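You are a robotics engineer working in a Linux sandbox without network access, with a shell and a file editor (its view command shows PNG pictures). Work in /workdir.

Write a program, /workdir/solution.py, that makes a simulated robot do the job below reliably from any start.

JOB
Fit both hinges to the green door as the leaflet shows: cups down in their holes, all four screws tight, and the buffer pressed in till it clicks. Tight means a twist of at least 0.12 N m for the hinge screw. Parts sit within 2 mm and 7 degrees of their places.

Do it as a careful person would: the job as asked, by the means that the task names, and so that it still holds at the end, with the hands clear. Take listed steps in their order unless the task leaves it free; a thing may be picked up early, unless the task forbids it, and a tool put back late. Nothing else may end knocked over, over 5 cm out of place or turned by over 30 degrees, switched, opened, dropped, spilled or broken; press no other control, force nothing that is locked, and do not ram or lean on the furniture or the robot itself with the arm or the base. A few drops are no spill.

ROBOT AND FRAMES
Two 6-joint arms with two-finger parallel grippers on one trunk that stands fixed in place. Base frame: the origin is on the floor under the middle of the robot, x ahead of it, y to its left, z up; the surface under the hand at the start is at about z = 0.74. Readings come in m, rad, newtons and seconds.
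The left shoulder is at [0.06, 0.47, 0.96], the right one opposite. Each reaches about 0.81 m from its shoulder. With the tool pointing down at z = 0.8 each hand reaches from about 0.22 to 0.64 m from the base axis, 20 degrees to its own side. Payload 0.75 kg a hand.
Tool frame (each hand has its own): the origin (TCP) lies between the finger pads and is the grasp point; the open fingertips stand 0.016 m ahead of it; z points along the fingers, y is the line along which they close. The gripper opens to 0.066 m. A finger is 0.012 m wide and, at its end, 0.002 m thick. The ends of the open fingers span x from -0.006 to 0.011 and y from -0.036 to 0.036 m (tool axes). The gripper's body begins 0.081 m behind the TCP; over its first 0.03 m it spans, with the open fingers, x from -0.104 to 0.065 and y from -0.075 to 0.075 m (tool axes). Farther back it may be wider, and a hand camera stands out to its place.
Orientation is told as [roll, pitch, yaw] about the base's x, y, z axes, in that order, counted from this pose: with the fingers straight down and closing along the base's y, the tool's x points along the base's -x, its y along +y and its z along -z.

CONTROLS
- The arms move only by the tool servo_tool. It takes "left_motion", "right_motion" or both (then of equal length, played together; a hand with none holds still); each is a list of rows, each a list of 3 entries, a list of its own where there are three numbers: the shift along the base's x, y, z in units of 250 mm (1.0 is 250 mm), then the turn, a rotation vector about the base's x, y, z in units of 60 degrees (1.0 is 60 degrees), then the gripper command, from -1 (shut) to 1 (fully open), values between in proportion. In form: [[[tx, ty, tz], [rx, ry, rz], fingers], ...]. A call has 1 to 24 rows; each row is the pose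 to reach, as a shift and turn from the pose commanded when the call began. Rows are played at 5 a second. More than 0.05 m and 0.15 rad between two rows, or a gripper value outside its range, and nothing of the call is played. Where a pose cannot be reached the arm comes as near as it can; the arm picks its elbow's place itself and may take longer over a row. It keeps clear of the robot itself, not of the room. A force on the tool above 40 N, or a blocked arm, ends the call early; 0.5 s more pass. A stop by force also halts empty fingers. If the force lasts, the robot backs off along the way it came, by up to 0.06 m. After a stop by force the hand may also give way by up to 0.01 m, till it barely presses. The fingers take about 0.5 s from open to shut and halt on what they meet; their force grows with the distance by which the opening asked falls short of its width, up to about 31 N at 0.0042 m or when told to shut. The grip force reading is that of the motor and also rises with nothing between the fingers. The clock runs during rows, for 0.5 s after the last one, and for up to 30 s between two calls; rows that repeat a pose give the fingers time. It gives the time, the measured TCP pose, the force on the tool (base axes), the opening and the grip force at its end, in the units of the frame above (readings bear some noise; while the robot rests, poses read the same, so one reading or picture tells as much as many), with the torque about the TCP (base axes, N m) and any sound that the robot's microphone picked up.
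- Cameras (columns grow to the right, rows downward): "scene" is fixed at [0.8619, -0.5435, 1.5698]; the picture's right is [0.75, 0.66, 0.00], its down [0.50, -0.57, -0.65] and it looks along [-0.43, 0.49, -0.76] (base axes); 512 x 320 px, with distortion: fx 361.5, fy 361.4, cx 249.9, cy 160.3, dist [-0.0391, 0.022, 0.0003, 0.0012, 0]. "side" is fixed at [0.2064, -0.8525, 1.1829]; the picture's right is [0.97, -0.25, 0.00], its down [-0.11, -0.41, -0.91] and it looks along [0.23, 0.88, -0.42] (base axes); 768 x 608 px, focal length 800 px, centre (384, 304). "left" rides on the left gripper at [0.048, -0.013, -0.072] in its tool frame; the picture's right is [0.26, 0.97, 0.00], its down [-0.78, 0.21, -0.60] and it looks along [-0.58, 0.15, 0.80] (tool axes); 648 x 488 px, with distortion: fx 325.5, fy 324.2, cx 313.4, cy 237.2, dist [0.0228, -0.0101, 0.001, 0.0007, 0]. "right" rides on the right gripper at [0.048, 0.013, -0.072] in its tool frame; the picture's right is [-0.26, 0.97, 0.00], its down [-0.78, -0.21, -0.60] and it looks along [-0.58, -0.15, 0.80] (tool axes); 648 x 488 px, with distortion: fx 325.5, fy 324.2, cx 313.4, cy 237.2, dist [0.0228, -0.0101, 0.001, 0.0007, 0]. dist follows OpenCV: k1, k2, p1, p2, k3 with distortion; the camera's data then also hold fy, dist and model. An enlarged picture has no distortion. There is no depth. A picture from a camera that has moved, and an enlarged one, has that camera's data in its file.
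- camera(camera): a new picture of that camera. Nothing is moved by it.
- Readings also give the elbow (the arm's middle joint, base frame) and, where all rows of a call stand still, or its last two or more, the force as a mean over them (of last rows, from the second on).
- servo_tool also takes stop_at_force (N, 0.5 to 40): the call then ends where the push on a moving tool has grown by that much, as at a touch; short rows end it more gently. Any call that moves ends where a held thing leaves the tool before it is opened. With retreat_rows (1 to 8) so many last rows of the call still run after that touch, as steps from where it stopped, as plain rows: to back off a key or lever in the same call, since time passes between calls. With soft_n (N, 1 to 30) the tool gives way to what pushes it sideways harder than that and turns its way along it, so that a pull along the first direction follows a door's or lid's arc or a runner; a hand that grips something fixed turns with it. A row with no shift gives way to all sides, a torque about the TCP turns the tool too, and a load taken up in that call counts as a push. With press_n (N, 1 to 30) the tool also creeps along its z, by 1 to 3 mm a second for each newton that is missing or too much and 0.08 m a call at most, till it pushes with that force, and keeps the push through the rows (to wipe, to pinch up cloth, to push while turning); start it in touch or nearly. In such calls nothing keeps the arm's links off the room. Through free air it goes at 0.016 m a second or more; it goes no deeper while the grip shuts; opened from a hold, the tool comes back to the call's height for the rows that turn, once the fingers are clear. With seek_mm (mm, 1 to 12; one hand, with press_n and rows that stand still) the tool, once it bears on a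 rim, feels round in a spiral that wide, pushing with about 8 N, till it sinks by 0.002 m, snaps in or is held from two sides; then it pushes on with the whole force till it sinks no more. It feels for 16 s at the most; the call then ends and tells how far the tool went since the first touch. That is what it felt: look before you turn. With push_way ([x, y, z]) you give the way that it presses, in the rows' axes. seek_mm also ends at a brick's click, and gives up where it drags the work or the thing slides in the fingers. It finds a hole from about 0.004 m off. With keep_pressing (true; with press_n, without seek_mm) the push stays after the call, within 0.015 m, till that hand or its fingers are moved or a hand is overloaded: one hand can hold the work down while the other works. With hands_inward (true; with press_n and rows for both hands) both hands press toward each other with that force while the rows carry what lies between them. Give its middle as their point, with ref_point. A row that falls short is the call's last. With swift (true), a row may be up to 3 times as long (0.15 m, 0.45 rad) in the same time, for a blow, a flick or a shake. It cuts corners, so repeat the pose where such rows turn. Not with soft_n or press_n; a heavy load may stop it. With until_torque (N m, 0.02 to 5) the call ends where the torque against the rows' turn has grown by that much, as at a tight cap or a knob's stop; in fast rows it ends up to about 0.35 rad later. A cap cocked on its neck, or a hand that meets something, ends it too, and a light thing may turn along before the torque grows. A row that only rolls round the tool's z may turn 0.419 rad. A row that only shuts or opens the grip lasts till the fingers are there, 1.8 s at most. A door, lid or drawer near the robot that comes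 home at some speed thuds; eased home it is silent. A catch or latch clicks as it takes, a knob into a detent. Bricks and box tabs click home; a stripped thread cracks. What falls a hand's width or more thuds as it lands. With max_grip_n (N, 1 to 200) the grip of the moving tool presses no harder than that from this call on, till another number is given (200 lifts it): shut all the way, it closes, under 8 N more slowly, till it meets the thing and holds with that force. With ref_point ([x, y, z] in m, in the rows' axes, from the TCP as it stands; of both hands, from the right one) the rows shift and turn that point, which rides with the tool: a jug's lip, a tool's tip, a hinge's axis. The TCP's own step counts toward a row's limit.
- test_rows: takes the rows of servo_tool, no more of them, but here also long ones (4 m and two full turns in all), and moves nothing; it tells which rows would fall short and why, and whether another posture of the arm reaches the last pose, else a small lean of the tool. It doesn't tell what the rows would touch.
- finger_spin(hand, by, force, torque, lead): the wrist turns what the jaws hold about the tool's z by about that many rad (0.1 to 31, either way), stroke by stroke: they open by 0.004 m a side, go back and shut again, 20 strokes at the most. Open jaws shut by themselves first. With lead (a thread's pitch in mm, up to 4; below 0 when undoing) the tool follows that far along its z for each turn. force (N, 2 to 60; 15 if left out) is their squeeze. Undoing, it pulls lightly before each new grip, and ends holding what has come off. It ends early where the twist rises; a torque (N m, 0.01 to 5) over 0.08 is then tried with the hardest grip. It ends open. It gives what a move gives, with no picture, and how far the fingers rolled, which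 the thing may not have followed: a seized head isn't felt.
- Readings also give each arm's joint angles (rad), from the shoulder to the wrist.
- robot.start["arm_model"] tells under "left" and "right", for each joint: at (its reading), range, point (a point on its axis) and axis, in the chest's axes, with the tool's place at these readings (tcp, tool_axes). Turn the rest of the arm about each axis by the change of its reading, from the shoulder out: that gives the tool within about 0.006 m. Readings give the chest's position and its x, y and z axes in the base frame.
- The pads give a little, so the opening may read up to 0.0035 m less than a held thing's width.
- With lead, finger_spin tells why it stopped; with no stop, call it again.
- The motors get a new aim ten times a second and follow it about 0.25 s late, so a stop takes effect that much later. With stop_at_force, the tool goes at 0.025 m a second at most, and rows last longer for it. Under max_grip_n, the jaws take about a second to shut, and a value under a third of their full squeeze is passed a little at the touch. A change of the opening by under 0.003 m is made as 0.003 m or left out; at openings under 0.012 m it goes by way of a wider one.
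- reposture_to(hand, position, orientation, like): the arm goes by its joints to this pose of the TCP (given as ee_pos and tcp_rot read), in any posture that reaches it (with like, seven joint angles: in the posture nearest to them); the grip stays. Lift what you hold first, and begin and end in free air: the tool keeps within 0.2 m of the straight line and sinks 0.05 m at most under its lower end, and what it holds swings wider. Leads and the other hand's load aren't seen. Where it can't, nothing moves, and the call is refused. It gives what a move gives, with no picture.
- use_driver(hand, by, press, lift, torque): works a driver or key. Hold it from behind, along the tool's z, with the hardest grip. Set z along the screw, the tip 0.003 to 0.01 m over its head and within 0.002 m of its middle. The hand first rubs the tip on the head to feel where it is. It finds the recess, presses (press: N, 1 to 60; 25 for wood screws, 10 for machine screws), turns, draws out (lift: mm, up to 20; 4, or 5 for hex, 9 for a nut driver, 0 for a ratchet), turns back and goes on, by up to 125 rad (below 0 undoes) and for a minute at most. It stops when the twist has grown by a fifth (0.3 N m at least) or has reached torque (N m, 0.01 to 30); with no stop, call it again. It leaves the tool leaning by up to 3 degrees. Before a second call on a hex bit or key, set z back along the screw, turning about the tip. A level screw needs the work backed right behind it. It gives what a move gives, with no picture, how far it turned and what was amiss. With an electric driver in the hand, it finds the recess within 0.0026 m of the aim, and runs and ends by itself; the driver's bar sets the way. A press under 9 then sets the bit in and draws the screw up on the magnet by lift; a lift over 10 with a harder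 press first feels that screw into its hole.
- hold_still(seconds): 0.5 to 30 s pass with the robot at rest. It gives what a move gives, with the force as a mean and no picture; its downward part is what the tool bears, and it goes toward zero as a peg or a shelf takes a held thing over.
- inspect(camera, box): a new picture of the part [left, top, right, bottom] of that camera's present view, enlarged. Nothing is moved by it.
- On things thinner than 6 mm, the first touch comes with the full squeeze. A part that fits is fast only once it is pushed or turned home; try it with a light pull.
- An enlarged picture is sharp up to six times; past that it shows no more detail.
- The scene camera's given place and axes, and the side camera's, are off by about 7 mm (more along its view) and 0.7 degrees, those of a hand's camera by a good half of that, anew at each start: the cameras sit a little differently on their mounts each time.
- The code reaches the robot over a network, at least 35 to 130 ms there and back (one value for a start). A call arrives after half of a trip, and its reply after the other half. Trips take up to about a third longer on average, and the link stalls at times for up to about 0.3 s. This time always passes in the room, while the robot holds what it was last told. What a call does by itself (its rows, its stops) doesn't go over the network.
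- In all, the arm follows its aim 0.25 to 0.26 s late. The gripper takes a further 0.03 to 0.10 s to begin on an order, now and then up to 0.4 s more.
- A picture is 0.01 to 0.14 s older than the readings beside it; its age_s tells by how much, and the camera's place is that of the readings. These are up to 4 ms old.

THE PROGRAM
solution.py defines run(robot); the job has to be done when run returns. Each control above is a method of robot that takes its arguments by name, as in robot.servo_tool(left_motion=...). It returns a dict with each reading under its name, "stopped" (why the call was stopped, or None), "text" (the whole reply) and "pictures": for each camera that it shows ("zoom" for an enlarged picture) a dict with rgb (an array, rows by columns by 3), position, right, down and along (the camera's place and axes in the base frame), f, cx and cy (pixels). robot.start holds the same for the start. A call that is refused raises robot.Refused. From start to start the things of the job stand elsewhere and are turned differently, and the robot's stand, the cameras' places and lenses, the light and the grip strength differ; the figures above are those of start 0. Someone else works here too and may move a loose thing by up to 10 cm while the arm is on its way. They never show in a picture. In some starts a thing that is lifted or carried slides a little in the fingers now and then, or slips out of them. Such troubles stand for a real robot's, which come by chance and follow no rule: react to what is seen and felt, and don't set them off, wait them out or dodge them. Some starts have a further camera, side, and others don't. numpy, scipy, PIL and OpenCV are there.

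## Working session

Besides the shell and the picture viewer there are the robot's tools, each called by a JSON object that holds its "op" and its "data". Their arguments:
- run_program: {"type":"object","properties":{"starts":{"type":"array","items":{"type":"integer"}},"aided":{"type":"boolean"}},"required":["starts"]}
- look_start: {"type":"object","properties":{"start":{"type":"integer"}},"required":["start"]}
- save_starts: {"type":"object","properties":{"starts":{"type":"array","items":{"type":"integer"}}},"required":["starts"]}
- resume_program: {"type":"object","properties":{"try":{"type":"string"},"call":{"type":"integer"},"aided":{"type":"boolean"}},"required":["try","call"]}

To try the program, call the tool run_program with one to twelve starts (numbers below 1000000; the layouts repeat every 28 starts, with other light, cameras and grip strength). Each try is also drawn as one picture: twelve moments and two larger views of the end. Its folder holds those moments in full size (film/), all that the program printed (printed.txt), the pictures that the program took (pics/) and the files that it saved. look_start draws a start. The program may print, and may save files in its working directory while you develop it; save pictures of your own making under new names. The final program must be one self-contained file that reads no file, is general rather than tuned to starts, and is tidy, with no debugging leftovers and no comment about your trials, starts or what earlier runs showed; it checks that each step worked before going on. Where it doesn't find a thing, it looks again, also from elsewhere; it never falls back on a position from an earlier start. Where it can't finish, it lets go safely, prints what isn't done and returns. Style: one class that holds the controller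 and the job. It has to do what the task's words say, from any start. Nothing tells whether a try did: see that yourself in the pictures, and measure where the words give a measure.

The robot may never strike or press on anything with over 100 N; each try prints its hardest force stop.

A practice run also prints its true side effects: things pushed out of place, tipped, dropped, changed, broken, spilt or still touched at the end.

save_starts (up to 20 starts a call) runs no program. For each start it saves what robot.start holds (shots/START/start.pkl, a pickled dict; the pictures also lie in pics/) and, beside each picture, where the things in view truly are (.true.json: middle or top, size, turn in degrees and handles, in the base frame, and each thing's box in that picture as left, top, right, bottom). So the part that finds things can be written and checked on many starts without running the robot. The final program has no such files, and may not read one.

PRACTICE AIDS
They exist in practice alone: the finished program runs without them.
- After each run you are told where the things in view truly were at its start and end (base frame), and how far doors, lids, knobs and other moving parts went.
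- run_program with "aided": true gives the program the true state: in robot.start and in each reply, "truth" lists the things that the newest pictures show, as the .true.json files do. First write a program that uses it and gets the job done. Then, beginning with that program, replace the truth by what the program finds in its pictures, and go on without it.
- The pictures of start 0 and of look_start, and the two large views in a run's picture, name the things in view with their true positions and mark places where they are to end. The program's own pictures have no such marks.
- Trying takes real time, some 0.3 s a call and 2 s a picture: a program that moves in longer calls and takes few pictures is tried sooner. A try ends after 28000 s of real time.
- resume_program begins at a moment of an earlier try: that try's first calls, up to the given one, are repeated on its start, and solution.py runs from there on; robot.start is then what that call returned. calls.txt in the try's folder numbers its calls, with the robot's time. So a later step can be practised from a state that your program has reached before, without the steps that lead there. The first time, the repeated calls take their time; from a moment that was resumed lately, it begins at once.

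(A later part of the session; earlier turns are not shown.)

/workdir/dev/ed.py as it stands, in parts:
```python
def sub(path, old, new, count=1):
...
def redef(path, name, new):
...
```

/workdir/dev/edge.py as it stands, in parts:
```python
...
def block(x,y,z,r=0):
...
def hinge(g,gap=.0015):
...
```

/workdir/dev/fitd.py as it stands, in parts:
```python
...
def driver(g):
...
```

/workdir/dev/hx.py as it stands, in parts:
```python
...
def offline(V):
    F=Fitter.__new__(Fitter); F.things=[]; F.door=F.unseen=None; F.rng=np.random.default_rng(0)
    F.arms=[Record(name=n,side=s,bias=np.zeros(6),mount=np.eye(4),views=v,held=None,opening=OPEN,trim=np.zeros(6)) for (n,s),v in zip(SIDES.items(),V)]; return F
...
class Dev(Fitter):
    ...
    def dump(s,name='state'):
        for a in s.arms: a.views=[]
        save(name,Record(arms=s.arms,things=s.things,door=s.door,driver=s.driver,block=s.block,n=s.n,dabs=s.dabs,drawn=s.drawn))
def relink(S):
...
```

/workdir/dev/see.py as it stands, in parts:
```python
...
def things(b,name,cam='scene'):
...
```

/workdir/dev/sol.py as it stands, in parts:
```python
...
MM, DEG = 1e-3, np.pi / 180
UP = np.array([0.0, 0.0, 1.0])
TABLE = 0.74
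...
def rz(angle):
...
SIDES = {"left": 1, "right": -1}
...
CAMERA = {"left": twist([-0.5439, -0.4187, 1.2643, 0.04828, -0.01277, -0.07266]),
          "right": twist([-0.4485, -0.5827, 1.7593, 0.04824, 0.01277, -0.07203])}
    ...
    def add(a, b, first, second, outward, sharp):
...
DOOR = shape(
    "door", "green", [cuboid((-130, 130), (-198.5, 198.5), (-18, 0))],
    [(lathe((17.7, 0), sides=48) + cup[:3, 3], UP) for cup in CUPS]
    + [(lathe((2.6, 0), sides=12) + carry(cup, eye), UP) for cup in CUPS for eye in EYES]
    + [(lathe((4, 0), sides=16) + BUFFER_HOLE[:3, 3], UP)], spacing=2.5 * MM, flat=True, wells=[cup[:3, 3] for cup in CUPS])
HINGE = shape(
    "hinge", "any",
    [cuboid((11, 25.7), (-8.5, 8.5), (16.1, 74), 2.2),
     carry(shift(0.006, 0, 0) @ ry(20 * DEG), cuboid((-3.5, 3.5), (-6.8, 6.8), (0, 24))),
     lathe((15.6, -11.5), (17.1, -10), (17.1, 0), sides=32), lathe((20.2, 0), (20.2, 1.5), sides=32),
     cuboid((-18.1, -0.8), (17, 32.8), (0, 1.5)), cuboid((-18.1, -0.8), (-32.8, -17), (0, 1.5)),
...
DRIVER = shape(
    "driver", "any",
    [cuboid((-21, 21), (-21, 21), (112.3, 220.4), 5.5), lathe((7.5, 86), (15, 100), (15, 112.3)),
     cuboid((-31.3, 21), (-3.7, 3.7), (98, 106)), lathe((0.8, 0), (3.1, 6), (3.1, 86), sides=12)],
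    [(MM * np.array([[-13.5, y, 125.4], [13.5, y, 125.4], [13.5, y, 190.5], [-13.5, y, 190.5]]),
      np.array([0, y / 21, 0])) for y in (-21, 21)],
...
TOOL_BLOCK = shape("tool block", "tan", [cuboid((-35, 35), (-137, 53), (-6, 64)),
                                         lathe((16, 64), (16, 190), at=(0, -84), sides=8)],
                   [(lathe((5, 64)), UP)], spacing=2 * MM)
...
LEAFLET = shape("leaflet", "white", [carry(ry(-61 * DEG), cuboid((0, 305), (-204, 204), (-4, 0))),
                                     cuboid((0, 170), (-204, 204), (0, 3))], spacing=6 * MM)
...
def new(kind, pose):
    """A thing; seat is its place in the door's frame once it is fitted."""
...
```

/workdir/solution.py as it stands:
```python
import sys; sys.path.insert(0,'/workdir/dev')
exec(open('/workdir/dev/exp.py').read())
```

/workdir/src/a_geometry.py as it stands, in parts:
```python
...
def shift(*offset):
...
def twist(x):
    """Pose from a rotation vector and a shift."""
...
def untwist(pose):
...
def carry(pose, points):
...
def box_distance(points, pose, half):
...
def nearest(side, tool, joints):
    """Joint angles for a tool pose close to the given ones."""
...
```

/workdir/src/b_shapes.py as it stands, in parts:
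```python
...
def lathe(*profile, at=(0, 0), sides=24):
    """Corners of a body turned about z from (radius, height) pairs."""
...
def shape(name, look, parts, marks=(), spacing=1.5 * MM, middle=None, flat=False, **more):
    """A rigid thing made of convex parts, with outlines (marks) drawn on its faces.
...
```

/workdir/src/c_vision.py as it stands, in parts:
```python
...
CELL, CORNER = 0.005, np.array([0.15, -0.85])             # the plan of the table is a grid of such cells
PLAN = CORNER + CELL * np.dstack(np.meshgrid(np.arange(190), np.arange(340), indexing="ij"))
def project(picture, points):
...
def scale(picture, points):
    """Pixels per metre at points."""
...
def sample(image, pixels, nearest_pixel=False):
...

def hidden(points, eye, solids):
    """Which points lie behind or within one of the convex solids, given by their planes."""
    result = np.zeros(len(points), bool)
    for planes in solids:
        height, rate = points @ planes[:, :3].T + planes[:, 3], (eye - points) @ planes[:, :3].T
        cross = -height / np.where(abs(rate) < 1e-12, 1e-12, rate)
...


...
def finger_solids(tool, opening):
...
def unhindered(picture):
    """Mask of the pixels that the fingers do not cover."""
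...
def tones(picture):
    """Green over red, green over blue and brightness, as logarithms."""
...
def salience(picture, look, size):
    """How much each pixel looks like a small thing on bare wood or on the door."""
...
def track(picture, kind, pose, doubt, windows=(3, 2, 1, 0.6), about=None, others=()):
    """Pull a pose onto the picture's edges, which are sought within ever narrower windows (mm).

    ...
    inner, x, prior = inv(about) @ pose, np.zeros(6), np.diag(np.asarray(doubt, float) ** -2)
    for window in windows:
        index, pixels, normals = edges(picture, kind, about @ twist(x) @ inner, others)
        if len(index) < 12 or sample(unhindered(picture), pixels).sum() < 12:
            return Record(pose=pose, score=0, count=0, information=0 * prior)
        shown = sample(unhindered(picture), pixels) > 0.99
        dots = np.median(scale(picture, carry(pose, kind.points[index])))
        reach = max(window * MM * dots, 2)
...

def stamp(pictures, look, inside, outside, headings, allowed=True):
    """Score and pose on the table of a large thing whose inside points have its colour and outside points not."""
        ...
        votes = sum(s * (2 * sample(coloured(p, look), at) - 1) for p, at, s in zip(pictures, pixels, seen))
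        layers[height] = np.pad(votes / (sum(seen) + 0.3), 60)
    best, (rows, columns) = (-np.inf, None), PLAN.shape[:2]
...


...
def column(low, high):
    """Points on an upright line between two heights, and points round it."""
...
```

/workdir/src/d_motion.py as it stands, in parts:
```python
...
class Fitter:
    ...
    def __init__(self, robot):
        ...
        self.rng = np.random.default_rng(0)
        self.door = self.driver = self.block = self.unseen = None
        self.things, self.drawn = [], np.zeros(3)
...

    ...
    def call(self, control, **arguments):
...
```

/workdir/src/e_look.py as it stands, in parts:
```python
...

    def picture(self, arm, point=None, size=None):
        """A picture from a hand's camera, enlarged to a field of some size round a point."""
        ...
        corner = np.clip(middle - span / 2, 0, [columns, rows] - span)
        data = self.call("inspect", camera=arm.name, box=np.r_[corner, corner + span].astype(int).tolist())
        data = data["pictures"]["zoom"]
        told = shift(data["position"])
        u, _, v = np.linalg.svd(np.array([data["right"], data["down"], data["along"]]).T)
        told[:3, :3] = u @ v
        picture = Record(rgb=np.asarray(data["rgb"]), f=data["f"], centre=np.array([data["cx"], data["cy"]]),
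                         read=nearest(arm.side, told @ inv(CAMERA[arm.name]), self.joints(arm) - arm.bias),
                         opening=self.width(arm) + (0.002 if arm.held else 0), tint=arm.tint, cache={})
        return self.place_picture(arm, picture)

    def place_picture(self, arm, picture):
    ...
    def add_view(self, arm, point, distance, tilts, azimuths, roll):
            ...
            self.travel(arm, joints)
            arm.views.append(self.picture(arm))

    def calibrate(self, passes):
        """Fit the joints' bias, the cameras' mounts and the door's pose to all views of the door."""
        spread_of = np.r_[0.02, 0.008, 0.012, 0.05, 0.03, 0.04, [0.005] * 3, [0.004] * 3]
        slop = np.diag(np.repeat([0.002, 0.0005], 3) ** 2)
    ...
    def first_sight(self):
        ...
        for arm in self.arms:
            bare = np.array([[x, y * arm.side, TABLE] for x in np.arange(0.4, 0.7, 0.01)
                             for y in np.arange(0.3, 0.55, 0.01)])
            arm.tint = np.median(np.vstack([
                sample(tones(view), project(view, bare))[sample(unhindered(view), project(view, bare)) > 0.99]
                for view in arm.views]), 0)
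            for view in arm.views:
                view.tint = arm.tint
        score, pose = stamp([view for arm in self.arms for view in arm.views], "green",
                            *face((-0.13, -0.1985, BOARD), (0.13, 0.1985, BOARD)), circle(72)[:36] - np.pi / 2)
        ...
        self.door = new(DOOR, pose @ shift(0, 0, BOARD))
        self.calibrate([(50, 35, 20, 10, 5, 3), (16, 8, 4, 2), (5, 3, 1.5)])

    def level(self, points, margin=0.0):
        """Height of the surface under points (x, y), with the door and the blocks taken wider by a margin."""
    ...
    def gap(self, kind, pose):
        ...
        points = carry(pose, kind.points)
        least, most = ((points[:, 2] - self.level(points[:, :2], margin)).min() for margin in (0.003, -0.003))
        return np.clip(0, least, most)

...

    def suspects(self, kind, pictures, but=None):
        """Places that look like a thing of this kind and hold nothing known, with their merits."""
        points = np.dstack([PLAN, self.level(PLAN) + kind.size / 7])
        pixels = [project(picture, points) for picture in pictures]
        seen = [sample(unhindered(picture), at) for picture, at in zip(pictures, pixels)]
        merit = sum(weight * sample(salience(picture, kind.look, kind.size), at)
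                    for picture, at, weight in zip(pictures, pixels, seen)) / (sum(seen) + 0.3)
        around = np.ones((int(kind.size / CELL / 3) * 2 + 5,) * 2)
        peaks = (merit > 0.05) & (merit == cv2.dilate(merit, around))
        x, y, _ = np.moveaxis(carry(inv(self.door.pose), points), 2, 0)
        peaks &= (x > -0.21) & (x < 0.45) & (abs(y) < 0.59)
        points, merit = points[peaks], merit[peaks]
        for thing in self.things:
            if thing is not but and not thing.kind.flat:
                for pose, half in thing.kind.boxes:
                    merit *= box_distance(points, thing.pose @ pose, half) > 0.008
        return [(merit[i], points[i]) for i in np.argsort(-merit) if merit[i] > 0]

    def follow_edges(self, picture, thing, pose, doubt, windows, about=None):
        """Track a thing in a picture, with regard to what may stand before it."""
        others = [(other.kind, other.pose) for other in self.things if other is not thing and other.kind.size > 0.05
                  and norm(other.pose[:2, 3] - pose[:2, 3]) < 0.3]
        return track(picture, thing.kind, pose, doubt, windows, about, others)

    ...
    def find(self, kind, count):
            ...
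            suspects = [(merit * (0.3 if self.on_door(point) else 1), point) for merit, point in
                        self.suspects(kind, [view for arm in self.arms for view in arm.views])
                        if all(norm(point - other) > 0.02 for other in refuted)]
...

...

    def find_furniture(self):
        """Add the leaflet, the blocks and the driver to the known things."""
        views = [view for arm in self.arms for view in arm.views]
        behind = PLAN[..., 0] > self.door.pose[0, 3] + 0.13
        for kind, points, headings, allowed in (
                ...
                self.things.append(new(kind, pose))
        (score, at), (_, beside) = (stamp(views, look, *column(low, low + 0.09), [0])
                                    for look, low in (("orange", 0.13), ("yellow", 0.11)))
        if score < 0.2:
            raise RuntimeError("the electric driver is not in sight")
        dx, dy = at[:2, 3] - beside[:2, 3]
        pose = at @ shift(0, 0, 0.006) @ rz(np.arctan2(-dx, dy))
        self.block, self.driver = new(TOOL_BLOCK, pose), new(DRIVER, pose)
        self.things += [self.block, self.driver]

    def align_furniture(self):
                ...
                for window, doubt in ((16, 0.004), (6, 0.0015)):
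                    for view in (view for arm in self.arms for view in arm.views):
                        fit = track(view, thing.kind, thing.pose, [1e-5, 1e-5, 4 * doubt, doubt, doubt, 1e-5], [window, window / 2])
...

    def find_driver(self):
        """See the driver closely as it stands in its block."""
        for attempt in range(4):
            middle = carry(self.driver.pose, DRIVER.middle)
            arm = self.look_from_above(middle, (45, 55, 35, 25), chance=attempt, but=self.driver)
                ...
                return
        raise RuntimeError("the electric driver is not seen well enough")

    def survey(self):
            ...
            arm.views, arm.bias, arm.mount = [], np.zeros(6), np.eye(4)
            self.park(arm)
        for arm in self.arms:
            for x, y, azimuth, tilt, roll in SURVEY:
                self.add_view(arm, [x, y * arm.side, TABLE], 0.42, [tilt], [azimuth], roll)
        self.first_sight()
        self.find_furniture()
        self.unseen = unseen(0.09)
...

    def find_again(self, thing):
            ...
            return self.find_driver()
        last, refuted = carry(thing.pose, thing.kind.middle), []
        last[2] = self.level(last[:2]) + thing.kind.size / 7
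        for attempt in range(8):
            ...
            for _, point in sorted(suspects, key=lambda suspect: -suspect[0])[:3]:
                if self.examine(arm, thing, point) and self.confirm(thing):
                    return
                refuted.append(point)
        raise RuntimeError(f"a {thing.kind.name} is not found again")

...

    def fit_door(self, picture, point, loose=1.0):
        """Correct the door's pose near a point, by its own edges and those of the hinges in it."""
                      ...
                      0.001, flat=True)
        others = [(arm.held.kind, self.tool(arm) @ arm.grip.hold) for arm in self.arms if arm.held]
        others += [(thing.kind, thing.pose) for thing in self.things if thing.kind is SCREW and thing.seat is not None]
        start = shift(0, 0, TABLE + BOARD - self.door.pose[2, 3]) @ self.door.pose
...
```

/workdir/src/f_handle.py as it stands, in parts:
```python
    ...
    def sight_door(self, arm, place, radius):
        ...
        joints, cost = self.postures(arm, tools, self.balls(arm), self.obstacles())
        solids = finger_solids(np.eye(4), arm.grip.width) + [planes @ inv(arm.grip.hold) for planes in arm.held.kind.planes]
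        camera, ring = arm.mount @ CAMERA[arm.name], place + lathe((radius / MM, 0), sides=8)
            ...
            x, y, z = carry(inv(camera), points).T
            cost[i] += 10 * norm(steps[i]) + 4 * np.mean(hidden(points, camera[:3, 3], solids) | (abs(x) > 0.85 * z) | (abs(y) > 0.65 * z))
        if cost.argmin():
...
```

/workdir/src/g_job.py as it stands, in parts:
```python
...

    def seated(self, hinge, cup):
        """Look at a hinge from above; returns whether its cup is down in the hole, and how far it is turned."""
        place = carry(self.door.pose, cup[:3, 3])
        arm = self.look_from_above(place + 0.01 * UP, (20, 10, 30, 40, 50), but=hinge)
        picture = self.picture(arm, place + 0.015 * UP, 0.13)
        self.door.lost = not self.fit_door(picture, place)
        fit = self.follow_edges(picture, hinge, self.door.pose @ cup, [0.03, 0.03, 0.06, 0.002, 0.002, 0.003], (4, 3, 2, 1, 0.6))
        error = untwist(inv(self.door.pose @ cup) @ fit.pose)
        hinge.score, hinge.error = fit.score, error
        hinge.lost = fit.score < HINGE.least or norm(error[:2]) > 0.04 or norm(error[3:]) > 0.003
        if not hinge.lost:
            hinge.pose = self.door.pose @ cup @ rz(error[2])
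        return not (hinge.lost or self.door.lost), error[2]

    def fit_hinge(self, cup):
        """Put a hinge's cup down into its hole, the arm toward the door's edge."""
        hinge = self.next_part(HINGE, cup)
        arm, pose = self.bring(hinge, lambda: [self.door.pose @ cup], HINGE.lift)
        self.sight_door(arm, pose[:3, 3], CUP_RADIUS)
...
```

```bash
cd /workdir; cat > tmp/p1.py <<'EOF'
import sys; sys.path.insert(0,'/workdir/dev')
from ed import *
# --- edges / track: points hidden by other things or outside the picture count as not shown
redef('c_vision.py','edges','''
def edges(picture, kind, pose):
    """Indices, pixels and outward normals of the edge points that face the camera."""
    eye = picture.pose[:3, 3]
    toward = carry(inv(pose), eye) - kind.points
    first, second = (toward * kind.first).sum(1) > 0, (toward * kind.second).sum(1) > 0
    index = np.flatnonzero((first != second) | (first & kind.sharp))
    if kind.flat:
        pixels = project(picture, carry(pose, kind.points[index]))
        index = index[((pixels > -20) & (pixels < np.add(picture.rgb.shape[1::-1], 20))).all(1)]
    index = index[~hidden(skin(kind, pose, index), eye, solids(kind, pose))]
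    pixels, along, out = (project(picture, carry(pose, kind.points[index] + 0.1 * MM * way))
                          for way in (0, kind.along[index], kind.outward[index]))
    normals = (along - pixels)[:, ::-1] * [1, -1]
    length = norm(normals, axis=1)
    normals *= (np.sign((normals * (out - pixels)).sum(1)) / (length + 1e-12))[:, None]
    dots = scale(picture, carry(pose, kind.points[index]))
    keep = np.flatnonzero(length > 0.03 * MM * dots)
    cell = kind.spacing * (np.median(dots) if len(dots) else 1)
    keep = keep[np.unique(np.round(np.c_[pixels[keep] / cell, normals[keep]]) @ [1e6, 1e2, 3, 1], return_index=True)[1]]
    return index[keep], pixels[keep], normals[keep]


def skin(kind, pose, index):
    """Edge points lifted just off a thing's surface."""
    return carry(pose, kind.points[index] + 0.25 * MM * (kind.first[index] + kind.second[index]))


def solids(kind, pose):
    return [planes @ inv(pose) for planes in kind.planes]
''')
sub('c_vision.py','''        index, pixels, normals = edges(picture, kind, about @ twist(x) @ inner, others)
        if len(index) < 12 or sample(unhindered(picture), pixels).sum() < 12:
            return Record(pose=pose, score=0, count=0, information=0 * prior)
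        shown = sample(unhindered(picture), pixels) > 0.99
''','''        index, pixels, normals = edges(picture, kind, about @ twist(x) @ inner)
        shown = len(index) and (sample(unhindered(picture), pixels) > 0.99) & ~hidden(
            skin(kind, about @ twist(x) @ inner, index), picture.pose[:3, 3], screens)
        if np.sum(shown) < 12:
            return Record(pose=pose, score=0, count=0, information=0 * prior)
''')
sub('c_vision.py','''    for window in windows:
        index, pixels''','''    screens = [planes for other in others for planes in solids(*other)]
    for window in windows:
        index, pixels''')
sub('c_vision.py','votes / (sum(seen) + 0.3), 60','votes / (sum(seen) + 0.8), 60')
sub('c_vision.py','''def stamp(pictures''','''def table_tint(pictures, sides):
    """The table's colour, seen beside the door."""
    bare = np.array([[x, y * side, TABLE] for side in sides
                     for x in np.arange(0.4, 0.7, 0.01) for y in np.arange(0.3, 0.55, 0.01)])
    return np.median(np.vstack([sample(tones(p), project(p, bare))[sample(unhindered(p), project(p, bare)) > 0.99]
                                for p in pictures]), 0)


def stamp(pictures''')
# --- pictures
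sub('e_look.py','''        data = self.call("inspect", camera=arm.name, box=np.r_[corner, corner + span].astype(int).tolist())
        data = data["pictures"]["zoom"]
        told = shift(data["position"])
        u, _, v = np.linalg.svd(np.array([data["right"], data["down"], data["along"]]).T)
        told[:3, :3] = u @ v
        picture = Record(rgb=np.asarray(data["rgb"]), f=data["f"], centre=np.array([data["cx"], data["cy"]]),
                         read=nearest(arm.side, told @ inv(CAMERA[arm.name]), self.joints(arm) - arm.bias),
                         opening=self.width(arm) + (0.002 if arm.held else 0), tint=arm.tint, cache={})
        return self.place_picture(arm, picture)
''','''        picture = self.snapshot(arm.name, np.r_[corner, corner + span])
        picture.read = nearest(arm.side, picture.pose @ inv(CAMERA[arm.name]), self.joints(arm) - arm.bias)
        picture.opening, picture.tint = self.width(arm) + (0.002 if arm.held else 0), arm.tint
        return self.place_picture(arm, picture)

    def overview(self):
        """A picture of the whole table from the fixed camera."""
        picture = self.snapshot("scene", np.r_[0, 0, self.robot.start["pictures"]["scene"]["rgb"].shape[1::-1]])
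        picture.tint = table_tint([picture], SIDES.values())
        return picture
''')
sub('e_look.py','''    def picture(self, arm''','''    def snapshot(self, camera, box):
        data = self.call("inspect", camera=camera, box=box.astype(int).tolist())["pictures"]["zoom"]
        pose = shift(data["position"])
        u, _, v = np.linalg.svd(np.array([data["right"], data["down"], data["along"]]).T)
        pose[:3, :3] = u @ v
        return Record(rgb=np.asarray(data["rgb"]), f=data["f"], centre=np.array([data["cx"], data["cy"]]),
                      pose=pose, blinds=[], cache={})

    def picture(self, arm''')
sub('e_look.py','''            bare = np.array([[x, y * arm.side, TABLE] for x in np.arange(0.4, 0.7, 0.01)
                             for y in np.arange(0.3, 0.55, 0.01)])
            arm.tint = np.median(np.vstack([
                sample(tones(view), project(view, bare))[sample(unhindered(view), project(view, bare)) > 0.99]
                for view in arm.views]), 0)
''','''            arm.tint = table_tint(arm.views, [arm.side])
''')
sub('e_look.py','''        self.calibrate([(50, 35, 20, 10, 5, 3), (16, 8, 4, 2), (5, 3, 1.5)])
''','''        self.calibrate([(50, 35, 20, 10, 5, 3), (16, 8, 4, 2), (5, 3, 1.5)])
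        self.table = self.door.pose
''')
sub('d_motion.py','self.door = self.driver = self.block = self.unseen = None','self.table = self.door = self.driver = self.block = self.unseen = None')
sub('e_look.py','for margin in (0.003, -0.003))','for margin in (0.006, -0.006))')
redef('e_look.py','suspects','''
    def suspects(self, kind, pictures, but=None):
        """Places that look like a thing of this kind and hold nothing known, with their merits."""
        points = np.dstack([PLAN, self.level(PLAN) + kind.size / 7])
        tall = [planes for thing in self.things if thing.kind is LEAFLET for planes in solids(LEAFLET, thing.pose)]
        pixels = [project(picture, points) for picture in pictures]
        seen = [sample(unhindered(picture), at) * ~hidden(points.reshape(-1, 3), picture.pose[:3, 3], tall).reshape(at.shape[:2])
                for picture, at in zip(pictures, pixels)]
        merit = sum(weight * sample(salience(picture, kind.look, kind.size), at)
                    for picture, at, weight in zip(pictures, pixels, seen)) / (sum(seen) + 0.3)
        around = np.ones((int(kind.size / CELL / 3) * 2 + 5,) * 2)
        peaks = (merit > 0.05) & (merit == cv2.dilate(merit, around)) & self.on_table(points)
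        points, merit = points[peaks], merit[peaks]
        for thing in self.things:
            if thing is not but and not thing.kind.flat:
                for pose, half in thing.kind.boxes:
                    merit *= box_distance(points, thing.pose @ pose, half) > 0.008
        return [(merit[i], points[i]) for i in np.argsort(-merit) if merit[i] > 0]

    def on_table(self, points):
        x, y, _ = np.moveaxis(carry(inv(self.table), points), -1, 0)
        return (x > -0.2) & (x < 0.45) & (abs(y) < 0.59)
''')
sub('e_look.py','''for other in self.things if other is not thing and other.kind.size > 0.05
                  and norm''','''for other in [self.door, *self.things] if other is not thing and other.kind.size > 0.05
                  and not other.lost and norm''')
redef('e_look.py','confirm','''
    def confirm(self, thing, sure=0.55):
        """Take a second look, from another side, at a thing that fitted only fairly."""
        middle = carry(thing.pose, thing.kind.middle)
        thing.lost = not self.on_table(middle) or thing.score < sure and not (
            self.examine(self.look_from_above(middle, (25, 10, 40), chance=1.0, but=thing), thing, middle)
            and norm(carry(thing.pose, thing.kind.middle) - middle) < 0.008)
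        return not thing.lost
''')
sub('e_look.py','''        last, refuted = carry(thing.pose, thing.kind.middle), []
''','''        known, last, refuted = thing.pose, carry(thing.pose, thing.kind.middle), []
''')
sub('e_look.py','''                if self.examine(arm, thing, point) and self.confirm(thing):
                    return
                refuted.append(point)
''','''                if self.examine(arm, thing, point) and self.confirm(thing, 0.7):
                    return
                refuted.append(point)
            thing.pose = known
''')
sub('e_look.py','''        (score, at), (_, beside) = (stamp(views, look, *column(low, low + 0.09), [0])
                                    for look, low in (("orange", 0.13), ("yellow", 0.11)))
        if score < 0.2:
            raise RuntimeError("the electric driver is not in sight")
        dx, dy = at[:2, 3] - beside[:2, 3]
        pose = at @ shift(0, 0, 0.006) @ rz(np.arctan2(-dx, dy))
        self.block, self.driver = new(TOOL_BLOCK, pose), new(DRIVER, pose)
        self.things += [self.block, self.driver]
''','''        self.block, self.driver = new(TOOL_BLOCK, None), new(DRIVER, None)
        self.spot_driver(views)
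        self.things += [self.block, self.driver]

    def spot_driver(self, views):
        """Place the tool block by the orange handle and the yellow one that stand in it."""
        score, at = stamp(views, "orange", *column(0.13, 0.22), [0])
        near = abs(norm(PLAN - at[:2, 3], axis=2) - 0.084) < 0.025
        dx, dy = (at - stamp(views, "yellow", *column(0.11, 0.2), [0], near)[1])[:2, 3]
        if score < 0.15:
            raise RuntimeError("the electric driver is not in sight")
        self.block.pose = self.driver.pose = at @ shift(0, 0, 0.006) @ rz(np.arctan2(-dx, dy))
''')
sub('e_look.py','''    def find_furniture(self):
        """Add the leaflet, the blocks and the driver to the known things."""
        views = [view for arm in self.arms for view in arm.views]
''','''    def views(self):
        return [view for arm in self.arms for view in arm.views]

    def find_furniture(self, overview):
        """Add the leaflet, the blocks and the driver to the known things."""
        views = self.views()
''')
sub('e_look.py','self.spot_driver(views)\n','self.spot_driver(views + [overview])\n')
sub('e_look.py','''                return
        raise RuntimeError("the electric driver is not seen well enough")''','''                return
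            arm.views.append(self.picture(arm))
            if attempt % 2:
                self.spot_driver(self.views())
        raise RuntimeError("the electric driver is not seen well enough")''')
sub('e_look.py','for attempt in range(4):\n            middle = carry(self.driver.pose','for attempt in range(5):\n            middle = carry(self.driver.pose')
sub('e_look.py','''            self.park(arm)
        for arm in self.arms:
            for x''','''            self.park(arm)
        overview = self.overview()
        for arm in self.arms:
            for x''')
sub('e_look.py','self.find_furniture()','self.find_furniture(overview)')
s=open('/workdir/src/e_look.py').read()
s=s.replace('stamp([view for arm in self.arms for view in arm.views], "green"','stamp(self.views(), "green"').replace('self.suspects(kind, [view for arm in self.arms for view in arm.views])','self.suspects(kind, self.views())').replace('for view in (view for arm in self.arms for view in arm.views):','for view in self.views():')
open('/workdir/src/e_look.py','w').write(s)
sub('e_look.py','def fit_door(self, picture, point, loose=1.0):','def fit_door(self, picture, point, loose=1.0, screens=()):')
sub('e_look.py','''        others = [(arm.held.kind, self.tool(arm) @ arm.grip.hold) for arm in self.arms if arm.held]
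''','''        others = [*screens] + [(arm.held.kind, self.tool(arm) @ arm.grip.hold) for arm in self.arms if arm.held]
''')
redef('g_job.py','seated','''
    def seated(self, hinge, cup):
        """Look at a hinge from above; returns whether its cup is down in the hole, and how far it is turned."""
        place = carry(self.door.pose, cup[:3, 3])
        arm = self.look_from_above(place + 0.01 * UP, (20, 10, 30, 40, 50), but=hinge)
        picture = self.picture(arm, place + 0.015 * UP, 0.13)
        fit = track(picture, HINGE, self.door.pose @ cup, [0.03, 0.03, 0.06, 0.003, 0.003, 0.003], (5, 4, 3, 2, 1, 0.6),
                    others=[(DOOR, self.door.pose @ shift(0, 0, -0.002))])
        rim = Record(planes=[ConvexHull(carry(shift(-0.005, 0, 0), lathe((36, -2), (36, 4)))).equations])
        self.door.lost = not self.fit_door(picture, place, 1.0, [(HINGE, fit.pose), (rim, fit.pose)])
        error = untwist(inv(self.door.pose @ cup) @ fit.pose)
        hinge.score, hinge.error = fit.score, error
        hinge.lost = fit.score < HINGE.least or norm(error[:2]) > 0.04 or norm(error[3:5]) > 0.006 or abs(error[5]) > 0.003
        if not hinge.lost:
            self.move_door(shift(*(fit.pose - self.door.pose @ cup)[:2, 3], 0) @ self.door.pose)
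            hinge.pose = self.door.pose @ cup @ rz(error[2])
        return not (hinge.lost or self.door.lost), error[2]
''')
sub('f_handle.py','''        solids = finger_solids(np.eye(4), arm.grip.width) + [planes @ inv(arm.grip.hold) for planes in arm.held.kind.planes]''','''        screens = finger_solids(np.eye(4), arm.grip.width) + solids(arm.held.kind, arm.grip.hold)''')
sub('f_handle.py','camera[:3, 3], solids)','camera[:3, 3], screens)')
sub('c_vision.py','def hidden(points, eye, solids):','def hidden(points, eye, screens):')
sub('c_vision.py','    for planes in solids:\n','    for planes in screens:\n')
sub('/workdir/dev/hx.py','F.things=[]; F.door=F.unseen=None','F.things=[]; F.table=F.door=F.unseen=None')
sub('/workdir/dev/hx.py','drawn=s.drawn))','drawn=s.drawn,table=s.table))')
EOF
python3 tmp/p1.py && ./build.sh && python3 -c "
import sys; sys.path.insert(0,'dev'); import hx"
```

```text
(no output)
```

{"op": "run_program", "data": {"starts": [0,1,3,4], "aided": true}}

```text
start 0: the program ran to its end; ended at 851 s after 400 calls; force stops 0; side effects: dr screw2 is still touched; picture: runs/041_start0/film.png
truly, at the start (base frame, m): concealed hinge middle [0.722, 0.323, 0.783], turned 64.0 degrees; concealed hinge middle [0.426, 0.445, 0.763], turned 63.0 degrees; hinge screw middle [0.438, -0.378, 0.744], turned 162.0 degrees; hinge screw middle [0.389, -0.262, 0.744], turned -49.0 degrees; hinge screw middle [0.386, -0.18, 0.744], turned -137.0 degrees; hinge screw middle [0.6, -0.245, 0.744], turned -126.0 degrees; door buffer middle [0.464, -0.42, 0.748], turned 9.0 degrees; screw block middle [0.495, -0.3, 0.749], turned -90.0 degrees; electric cross screwdriver middle [0.733, -0.274, 0.899], turned -83.0 degrees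; way bar (green end pushed in: it drives in; red: o middle [0.729, -0.274, 0.848], slid to 0.005 (shut -0.005, open 0.005); cross screwdriver middle [0.745, -0.357, 0.841], turned -83.0 degrees; wall unit door middle [0.555, 0.0, 0.749], turned -90.0 degrees; electric cross screwdriver shaft middle [0.734, -0.274, 0.795], turned to -0.0 degrees (shut 0.0, open 360.0); tool block middle [0.74, -0.316, 0.775], turned -83.0 degrees
truly, at the end (base frame, m): concealed hinge middle [0.621, -0.053, 0.793], turned -70.0 degrees; concealed hinge middle [0.541, 0.162, 0.804], turned -71.0 degrees; hinge screw middle [0.438, -0.378, 0.744], turned 162.0 degrees; hinge screw middle [0.705, 0.123, 0.744], turned -92.0 degrees; hinge screw middle [0.52, 0.181, 0.781], turned 130.0 degrees; hinge screw middle [0.537, 0.136, 0.779], turned -109.0 degrees; door buffer middle [0.464, -0.42, 0.748], turned 9.0 degrees; hinge block middle [0.565, 0.31, 0.749], turned -90.0 degrees; wall unit door middle [0.477, 0.017, 0.758], turned -69.0 degrees; leaflet middle [0.876, 0.122, 0.873], turned -92.0 degrees; screw block middle [0.495, -0.3, 0.749], turned -90.0 degrees
truly, parts that move: way bar (green end pushed in: it drives in; red: o slides from -5 (shut) to 5 (open) mm: 5 at the start, 5 to 5 on the way, 5 at the end; electric cross screwdriver shaft turns from 0 (shut) to 360 (open) degrees: -0 at the start, -0 to -0 on the way, -0 at the end
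not done: set screw 4
not done: set screw 1
not done: set screw 2
not done: tighten screw 1
not done: tighten screw 2
not done: tighten screw 3
not done: tighten screw 4
not done: set the buffer
not done: press the buffer in

start 1: the program ran to its end; ended at 376 s after 125 calls; force stops 0; side effects: none; picture: runs/041_start1/film.png
truly, at the start (base frame, m): concealed hinge middle [0.562, 0.312, 0.783], turned 157.0 degrees; concealed hinge middle [0.339, 0.119, 0.772], turned 163.0 degrees; hinge screw middle [0.417, -0.512, 0.744], turned 36.0 degrees; hinge screw middle [0.303, -0.323, 0.744], turned 103.0 degrees; hinge screw middle [0.607, -0.325, 0.744], turned 101.0 degrees; hinge screw middle [0.299, -0.231, 0.744], turned 104.0 degrees; door buffer middle [0.277, -0.397, 0.748], turned -145.0 degrees; screw block middle [0.395, -0.4, 0.749], turned -90.0 degrees; electric cross screwdriver middle [0.609, -0.416, 0.899], turned -105.0 degrees; way bar (green end pushed in: it drives in; red: o middle [0.605, -0.415, 0.848], slid to 0.005 (shut -0.005, open 0.005); cross screwdriver middle [0.589, -0.497, 0.841], turned -105.0 degrees; wall unit door middle [0.455, -0.1, 0.749], turned -90.0 degrees; electric cross screwdriver shaft middle [0.61, -0.416, 0.795], turned to -0.0 degrees (shut 0.0, open 360.0); tool block middle [0.599, -0.457, 0.775], turned -105.0 degrees; hinge block middle [0.465, 0.21, 0.749], turned -90.0 degrees
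truly, at the end (base frame, m): concealed hinge middle [0.562, 0.312, 0.783], turned 157.0 degrees; concealed hinge middle [0.565, -0.215, 0.789], turned -90.0 degrees; hinge screw middle [0.417, -0.512, 0.744], turned 36.0 degrees; hinge screw middle [0.607, -0.325, 0.744], turned 101.0 degrees; hinge screw middle [0.299, -0.231, 0.744], turned 104.0 degrees; door buffer middle [0.277, -0.397, 0.748], turned -145.0 degrees; screw block middle [0.395, -0.4, 0.749], turned -90.0 degrees; electric cross screwdriver middle [0.609, -0.416, 0.899], turned -105.0 degrees; cross screwdriver middle [0.589, -0.497, 0.841], turned -105.0 degrees; way bar (green end pushed in: it drives in; red: o middle [0.605, -0.415, 0.848], slid to 0.005 (shut -0.005, open 0.005)
truly, parts that move: way bar (green end pushed in: it drives in; red: o slides from -5 (shut) to 5 (open) mm: 5 at the start, 5 to 5 on the way, 5 at the end; electric cross screwdriver shaft turns from 0 (shut) to 360 (open) degrees: -0 at the start, -0 to -0 on the way, -0 at the end
not done: fit hinge 2
not done: set screw 3
not done: set screw 4
not done: set screw 1
not done: set screw 2
not done: tighten screw 1
not done: tighten screw 2
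not done: tighten screw 3
not done: tighten screw 4
not done: set the buffer
not done: press the buffer in

start 3: the program ran to its end; ended at 1881 s after 966 calls; force stops 0; side effects: none; picture: runs/041_start3/film.png
truly, at the start (base frame, m): concealed hinge middle [0.485, 0.599, 0.762], turned 18.0 degrees; concealed hinge middle [0.584, 0.366, 0.783], turned -81.0 degrees; hinge screw middle [0.291, -0.088, 0.744], turned 142.0 degrees; hinge screw middle [0.278, -0.212, 0.744], turned 109.0 degrees; hinge screw middle [0.497, -0.183, 0.744], turned 178.0 degrees; hinge screw middle [0.321, -0.274, 0.744], turned 49.0 degrees; door buffer middle [0.297, -0.141, 0.748], turned 28.0 degrees; screw block middle [0.395, -0.2, 0.749], turned -90.0 degrees; electric cross screwdriver middle [0.606, -0.193, 0.899], turned -98.0 degrees; way bar (green end pushed in: it drives in; red: o middle [0.601, -0.193, 0.848], slid to 0.005 (shut -0.005, open 0.005); wall unit door middle [0.455, 0.1, 0.749], turned -90.0 degrees; cross screwdriver middle [0.596, -0.276, 0.841], turned -98.0 degrees; electric cross screwdriver shaft middle [0.607, -0.193, 0.795], turned to -0.0 degrees (shut 0.0, open 360.0); tool block middle [0.601, -0.235, 0.775], turned -98.0 degrees; hinge block middle [0.447, 0.451, 0.749], turned -96.0 degrees
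truly, at the end (base frame, m): concealed hinge middle [0.481, 0.558, 0.762], turned 2.0 degrees; concealed hinge middle [0.565, -0.015, 0.789], turned -90.0 degrees; hinge screw middle [0.291, -0.088, 0.744], turned 142.0 degrees; hinge screw middle [0.278, -0.212, 0.744], turned 109.0 degrees; hinge screw middle [0.497, -0.183, 0.744], turned 178.0 degrees; hinge screw middle [0.321, -0.274, 0.744], turned 49.0 degrees; door buffer middle [0.297, -0.141, 0.748], turned 28.0 degrees; hinge block middle [0.447, 0.451, 0.749], turned -96.0 degrees; screw block middle [0.395, -0.2, 0.749], turned -90.0 degrees; cross screwdriver middle [0.596, -0.276, 0.841], turned -98.0 degrees
truly, parts that move: way bar (green end pushed in: it drives in; red: o slides from -5 (shut) to 5 (open) mm: 5 at the start, 5 to 5 on the way, 5 at the end; electric cross screwdriver shaft turns from 0 (shut) to 360 (open) degrees: -0 at the start, -0 to -0 on the way, -0 at the end
not done: fit hinge 2
not done: set screw 3
not done: set screw 4
not done: set screw 1
not done: set screw 2
not done: tighten screw 1
not done: tighten screw 2
not done: tighten screw 3
not done: tighten screw 4
not done: set the buffer
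not done: press the buffer in

start 4: the program ran to its end; ended at 392 s after 161 calls; force stops 0; side effects: dr hinge0 is still touched; picture: runs/041_start4/film.png
truly, at the start (base frame, m): concealed hinge middle [0.515, 0.451, 0.783], turned -171.0 degrees; concealed hinge middle [0.767, 0.273, 0.783], turned 64.0 degrees; hinge screw middle [0.576, -0.331, 0.744], turned 92.0 degrees; hinge screw middle [0.345, -0.121, 0.744], turned 128.0 degrees; hinge screw middle [0.404, -0.451, 0.744], turned -171.0 degrees; hinge screw middle [0.359, -0.063, 0.744], turned 97.0 degrees; door buffer middle [0.448, -0.362, 0.748], turned -37.0 degrees; screw block middle [0.445, -0.3, 0.749], turned -90.0 degrees; cross screwdriver middle [0.659, -0.391, 0.841], turned -115.0 degrees; electric cross screwdriver middle [0.693, -0.315, 0.899], turned -115.0 degrees; way bar (green end pushed in: it drives in; red: o middle [0.689, -0.313, 0.848], slid to 0.005 (shut -0.005, open 0.005); electric cross screwdriver shaft middle [0.694, -0.315, 0.795], turned to -0.0 degrees (shut 0.0, open 360.0); tool block middle [0.676, -0.354, 0.775], turned -115.0 degrees; hinge block middle [0.515, 0.31, 0.749], turned -90.0 degrees
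truly, at the end (base frame, m): concealed hinge middle [0.661, 0.151, 0.905], turned -120.0 degrees; concealed hinge middle [0.614, -0.116, 0.789], turned -90.0 degrees; hinge screw middle [0.576, -0.331, 0.744], turned 92.0 degrees; hinge screw middle [0.345, -0.121, 0.744], turned 128.0 degrees; hinge screw middle [0.404, -0.451, 0.744], turned -171.0 degrees; hinge screw middle [0.359, -0.063, 0.744], turned 97.0 degrees; door buffer middle [0.448, -0.362, 0.748], turned -37.0 degrees; leaflet middle [0.862, -0.013, 0.873], turned -99.0 degrees; hinge block middle [0.515, 0.31, 0.749], turned -90.0 degrees; wall unit door middle [0.505, 0.0, 0.749], turned -90.0 degrees; screw block middle [0.445, -0.3, 0.749], turned -90.0 degrees
truly, parts that move: way bar (green end pushed in: it drives in; red: o slides from -5 (shut) to 5 (open) mm: 5 at the start, 5 to 5 on the way, 5 at the end; electric cross screwdriver shaft turns from 0 (shut) to 360 (open) degrees: -0 at the start, -0 to -0 on the way, -0 at the end
not done: fit hinge 2
not done: set screw 3
not done: set screw 4
not done: set screw 1
not done: set screw 2
not done: tighten screw 1
not done: tighten screw 2
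not done: tighten screw 3
not done: tighten screw 4
not done: set the buffer
not done: press the buffer in
```

```bash
cd /workdir/runs; for s in 0; do echo == $s; grep -v ' dab' 041_start$s/log.txt | cut -c1-220 | head -150; done
```

```text
== 0
  0 STEP find the parts and the tools survey t=0 real=0
 74 STEP fit hinge 1 fit_hinge t=231 real=221
 74 grip hinge left fine z [-0.57  0.   -0.82] x [ 0.8  0.  -0.6] q [ 0.1  0.7  1.2  0.3  0.6 -0.5]
 78 refine hinge True 0.53 pic 25
 86 hold True 0.51 w 17.2 [ 0.2 -0.7 -0. ] [ 0.5  0.  -0.1] pic 26
 88 hold True 0.58 w 17.2 [ 0.3 -0.2 -0.1] [0.2 0.1 0. ] pic 27
 95 refine hinge True 0.58 pic 28
 95 set down
 95 grip hinge right fine z [ 0.82  0.   -0.57] x [0.6 0.  0.8] q [0.4 0.8 1.2 1.  1.2 1.2]
100 refine hinge True 0.64 pic 29
107 hold True 0.67 w 17.2 [ 0.1 -0.7  1.3] [ 0.7  0.3 -0. ] pic 30
109 hold True 0.56 w 17.2 [ 0.2 -1.3  1.2] [ 1.6  0.3 -0.4] pic 31
111 door True 0.79 [551.9   1.3] 0.20 pic 32
125 door True 1.00 [552.2   2. ] 0.12 pic 33
125 seated True 0.66 [ 0.3 -0.5  1.1] [ 0.2 -0.7 -0. ] [([0.664, -0.116, 0.789], -89.0, 0), ([0.426, 0.445, 0.763], 63.0, 90), ([0.555, 0.0, 0.749], -90.0, 0)]
125 STEP fit hinge 2 fit_hinge t=329 real=312
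125 grip hinge left fine z [ 0.82  0.   -0.57] x [0.6 0.  0.8] q [-0.3  0.2  2.6 -1.3 -0.4  0.6]
130 refine hinge True 0.50 pic 34
138 hold True 0.57 w 17.2 [0.4 0.6 0.4] [-0.5 -0.  -2.4] pic 35
141 hold True 0.50 w 17.2 [0.4 1.2 0.5] [-0.3  0.1 -3.3] pic 36
143 door True 0.74 [550.   0.] -0.18 pic 37
153 door True 1.00 [550.2  -0.2] -0.08 pic 38
153 seated True 0.62 [-0.3 -0.1  1.3] [ 0.4  0.5 -0.7] [([0.664, -0.116, 0.789], -89.0, 0), ([0.665, 0.115, 0.789], -89.0, 0), ([0.555, 0.0, 0.749], -90.0, 0)]
153 STEP set screw 3 stand t=380 real=365
153 grip screw right rough z [ 0.97 -0.24  0.02] x [ 0.2  0.7 -0.7] q [ 0.4  0.8  1.4 -0.2  0.7  0.4]
158 refine screw True 0.78 pic 39
165 hold False 0.13 w 9.5 [ 0.   0.5 -0. ] [ 1.8  0.  -0.6] pic 40
167 hold False 0.30 w 9.5 [ 0.   0.5 -0. ] [ 1.8  0.  -0.6] pic 41
174 refine screw True 0.93 pic 42
174 set down
174 grip screw left fine z [ 0.67 -0.18 -0.72] x [-0.7 -0.2 -0.6] q [0.8 0.9 1.1 0.6 0.7 1.9]
179 refine screw True 0.77 pic 43
187 hold True 0.70 w 9.7 [ 0.6 -0.6 -0.5] [-0.2  0.1  1.1] pic 44
190 hold True 0.72 w 9.7 [ 1.3 -1.6 -0.9] [-0.2  0.2  1.2] pic 45
192 door True 0.72 [551.3   1.1] -0.20 pic 46
197 hold True 0.66 w 9.7 [ 1.1 -0.8 -0.7] [-0.4  0.1  1.3] pic 47
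197 door True 0.64 [551.6   1.3] -0.42 pic 47
197 tip [-1.8  0.4  5.9] ([0.65, 0.091, 0.772], 2)
199 hold True 0.59 w 9.7 [ 0.6  0.3 -0.6] [-0.4  0.   1.3] pic 48
199 door True 0.58 [551.8   1.6] -0.47 pic 48
199 tip [ 0.6 -0.4 -0.6] ([0.653, 0.09, 0.766], 0)
203 door True 0.68 [551.4   1.5] -0.52 pic 49
203 stands True 0.84 [0.2 2. ] [ 0.1 -0.1 -0.4] ([0.653, 0.091, 0.766], 0) pic 49
203 STEP set screw 4 stand t=472 real=458
203 grip screw right fine z [ 0.79  0.   -0.62] x [-0.6  0.  -0.8] q [ 0.9  0.8  1.3 -0.3  1.4 -0.6]
208 refine screw True 0.84 pic 50
216 hold True 0.66 w 9.5 [-2.2 -0.1  3.1] [2.5 0.3 1.6] pic 51
218 hold True 0.64 w 9.5 [-2.6  0.3  3.5] [2.4 0.3 1.7] pic 52
225 refine screw True 0.84 pic 53
225 set down
225 grip screw left fine z [ 0.6  0.  -0.8] x [-0.8  0.  -0.6] q [ 1.1  0.9  1.3 -0.8  0.6 -1.9]
232 refine screw True 0.74 pic 54
243 hold True 0.50 w 9.5 [-1.7 -0.7  1.3] [0.4 0.1 0.5] pic 55
246 hold True 0.75 w 9.5 [-2.  -0.6  1.4] [ 0.4 -0.   0.6] pic 56
248 door True 0.66 [552.9  -0. ] 0.21 pic 57
253 hold True 0.59 w 9.5 [-1.8 -1.1  1.3] [ 0.3 -0.   0.7] pic 58
253 door True 0.65 [553.9  -0.8] 0.52 pic 58
253 tip [ 1.2 -0.8  7.9] ([0.654, 0.138, 0.774], 1)
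255 hold True 0.66 w 9.5 [-2.  -0.5  1.4] [ 0.3 -0.1  0.7] pic 59
255 door True 0.64 [554.3  -0.9] 0.68 pic 59
255 tip [ 3.1 -1.   2.4] ([0.656, 0.137, 0.769], 1)
257 hold True 0.48 w 9.2 [-0.6 -0.3  0.3] [ 0.5 -0.3  0.8] pic 60
257 door True 0.57 [554.   -1.2] 0.90 pic 60
257 tip [-0.4 -1.   0.8] ([0.654, 0.137, 0.767], 12)
259 hold True 0.61 w 9.2 [-0.9 -1.3  0.6] [ 0.8 -0.2  0.9] pic 61
259 door True 0.44 [553.8  -0.8] 0.96 pic 61
259 tip [ 1.1 -0.5  3. ] ([0.654, 0.138, 0.768], 10)
260 FAIL the screw left the fingers
261 STEP set screw 4 stand t=587 real=575
266 examine screw [645. 144. 761.] True 0.87
266 grip screw left rough z [0.89 0.   0.45] x [-0.4  0.   0.9] q [ 0.3  0.9  1.5 -1.2 -0.6  0.8]
270 refine screw False 0.32 pic 63
275 examine screw [651. 139. 761.] True 0.88
275 FAIL no grip brings the screw to its place
276 STEP set screw 4 stand t=624 real=600
278 examine screw [651. 139. 761.] True 0.84
278 FAIL no grip brings the screw to its place
279 STEP set screw 4 stand t=628 real=604
281 examine screw [651. 139. 761.] True 0.80
281 FAIL no grip brings the screw to its place
282 STEP set screw 4 stand t=633 real=609
284 examine screw [650. 139. 761.] True 0.82
284 grip screw left rough z [0.89 0.   0.45] x [-0.4  0.   0.9] q [ 0.3  0.9  1.5 -1.1 -0.6  0.8]
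288 refine screw False 0.40 pic 68
293 examine screw [651. 139. 761.] True 0.90
293 FAIL no grip brings the screw to its place
294 STEP set screw 4 stand t=661 real=629
294 grip screw right rough z [ 0.94 -0.32 -0.09] x [ 0.3  0.9 -0.4] q [ 0.4  0.4  2.   0.5  0.8 -2. ]
299 refine screw True 0.69 pic 70
306 hold True 0.54 w 16.7 [-0.3 -0.3 -0.3] [-0.1 -0.1  0.1] pic 71
308 hold True 0.51 w 16.7 [-1.  -0.6 -0.6] [-0.1 -0.2  0.1] pic 72
315 refine screw True 0.77 pic 73
315 set down
315 grip screw left fine z [ 0.6  0.  -0.8] x [-0.8  0.  -0.6] q [0.8 0.8 1.3 0.6 0.4 2.3]
321 refine screw True 0.66 pic 74
329 hold True 0.63 w 9.5 [ 1.4 -3.5 -1. ] [-0.2 -0.  -0.5] pic 75
332 hold True 0.62 w 9.5 [ 1.9 -4.  -1.4] [-0.2 -0.  -0.5] pic 76
334 door True 0.49 [553.7  -1.6] 0.16 pic 77
339 hold True 0.36 w 9.5 [-0.3 -4.7  0.3] [-1.1  0.3 -0.7] pic 78
339 door True 0.48 [554.3  -1.9] 0.37 pic 78
339 tip [ 4.1  0.9 13.6] ([0.654, 0.14, 0.781], 45)
341 hold True 0.49 w 9.5 [ 0.8 -4.8 -0.4] [-1.6  0.3 -0.7] pic 79
341 door True 0.44 [555.9  -2.5] 0.45 pic 79
341 tip [-0.8 -0.   4.9] ([0.649, 0.14, 0.778], 80)
343 hold True 0.49 w 9.5 [ 0.4 -4.9 -0.2] [-2.   0.2 -0.8] pic 80
343 door False 0.32 [555.9  -2.5] 0.45 pic 80
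343 tip [-1.   0.   5.3] ([0.648, 0.14, 0.778], 82)
345 hold True 0.52 w 9.7 [-0.1 -5.7 -0.1] [-3.1  0.4 -1. ] pic 81
345 door False 0.29 [555.9  -2.5] 0.45 pic 81
345 tip [ 0.4 -0.7  5.6] ([0.648, 0.14, 0.78], 95)
347 hold True 0.50 w 9.9 [-0.3 -7.7 -0.5] [-3.8  0.6 -1.3] pic 82
347 door False 0.00 [555.9  -2.5] 0.45 pic 82
347 tip [-0.8 -1.2  5.1] ([0.646, 0.14, 0.78], 97)
349 hold True 0.55 w 9.9 [-1.  -9.1 -0.5] [-3.9  0.7 -1.3] pic 83
349 door False 0.36 [555.9  -2.5] 0.45 pic 83
349 tip [ 0.7 -3.   5.1] ([0.647, 0.138, 0.78], 99)
351 hold True 0.50 w 9.9 [-1.4 -9.8  0.1] [-4.   0.6 -1.4] pic 84
351 door False 0.30 [555.9  -2.5] 0.45 pic 84
351 tip [-0.8 -2.5  5. ] ([0.646, 0.138, 0.78], 100)
353 hold True 0.55 w 9.9 [ -1.8 -11.    0.2] [-3.9  0.6 -1.5] pic 85
353 door False 0.00 [555.9  -2.5] 0.45 pic 85
353 tip [-3.7 -1.4  4.8] ([0.643, 0.139, 0.78], 102)
355 hold True 0.45 w 9.9 [ -1.5 -11.    0. ] [-4.   0.6 -1.6] pic 86
355 door False 0.00 [555.9  -2.5] 0.45 pic 86
355 tip [-2.6 -1.4  4.7] ([0.644, 0.139, 0.781], 103)
357 hold True 0.43 w 9.9 [ -0.7 -11.3  -0.4] [-4.2  0.7 -1.6] pic 87
357 door False 0.00 [555.9  -2.5] 0.45 pic 87
357 tip [-1.1 -2.3  4.5] ([0.645, 0.139, 0.78], 103)
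359 hold True 0.36 w 10.2 [ -1.3 -11.9  -0.1] [-5.4  0.7 -1.9] pic 88
359 door False 0.00 [555.9  -2.5] 0.45 pic 88
359 tip [ 0.8 -2.6  3.5] ([0.646, 0.139, 0.781], 109)
361 hold False 0.19 w 9.9 [ -1.3 -11.9  -0.1] [-5.4  0.7 -1.9] pic 89
361 door False 0.00 [555.9  -2.5] 0.45 pic 89
361 tip [-2.2 -1.8  1.4] ([0.644, 0.139, 0.783], 129)
363 hold False 0.18 w 10.0 [ -1.3 -11.9  -0.1] [-5.4  0.7 -1.9] pic 90
363 door False 0.00 [555.9  -2.5] 0.45 pic 90
363 tip [-2.  -1.8 -0.6] ([0.646, 0.138, 0.784], 153)
367 door False 0.00 [555.9  -2.5] 0.45 pic 91
367 stands False 0.13 [ 2.2 -0.7] [-0.  -0.2  1. ] ([0.644, 0.139, 0.766], 0) pic 91
367 STEP see whether a screw is in its hole look_again t=791 real=822
370 door False 0.11 [555.9  -2.5] 0.45 pic 92
370 stands False 0.14 [ 3.  -0.8] [-0.2 -0.4  0.3] ([0.644, 0.139, 0.766], 0) pic 92
371 door False 0.14 [555.9  -2.5] 0.45 pic 93
371 stands False 0.15 [ 2.3 -2.3] [-0.2 -0.2 -0.5] ([0.644, 0.139, 0.766], 0) pic 93
372 door False 0.17 [555.9  -2.5] 0.45 pic 94
372 stands False 0.13 [-4.   1.3] [ 0.1  0.2 -0.6] ([0.644, 0.139, 0.766], 0) pic 94
373 door False 0.16 [555.9  -2.5] 0.45 pic 95
373 stands False 0.15 [ 3.5 -3.5] [-0.1 -0.3  0.4] ([0.644, 0.139, 0.766], 0) pic 95
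375 door False 0.17 [555.9  -2.5] 0.45 pic 96
375 stands False 0.15 [ 3.2 -1.1] [-0.2 -0.4  0.2] ([0.644, 0.139, 0.766], 0) pic 96
```

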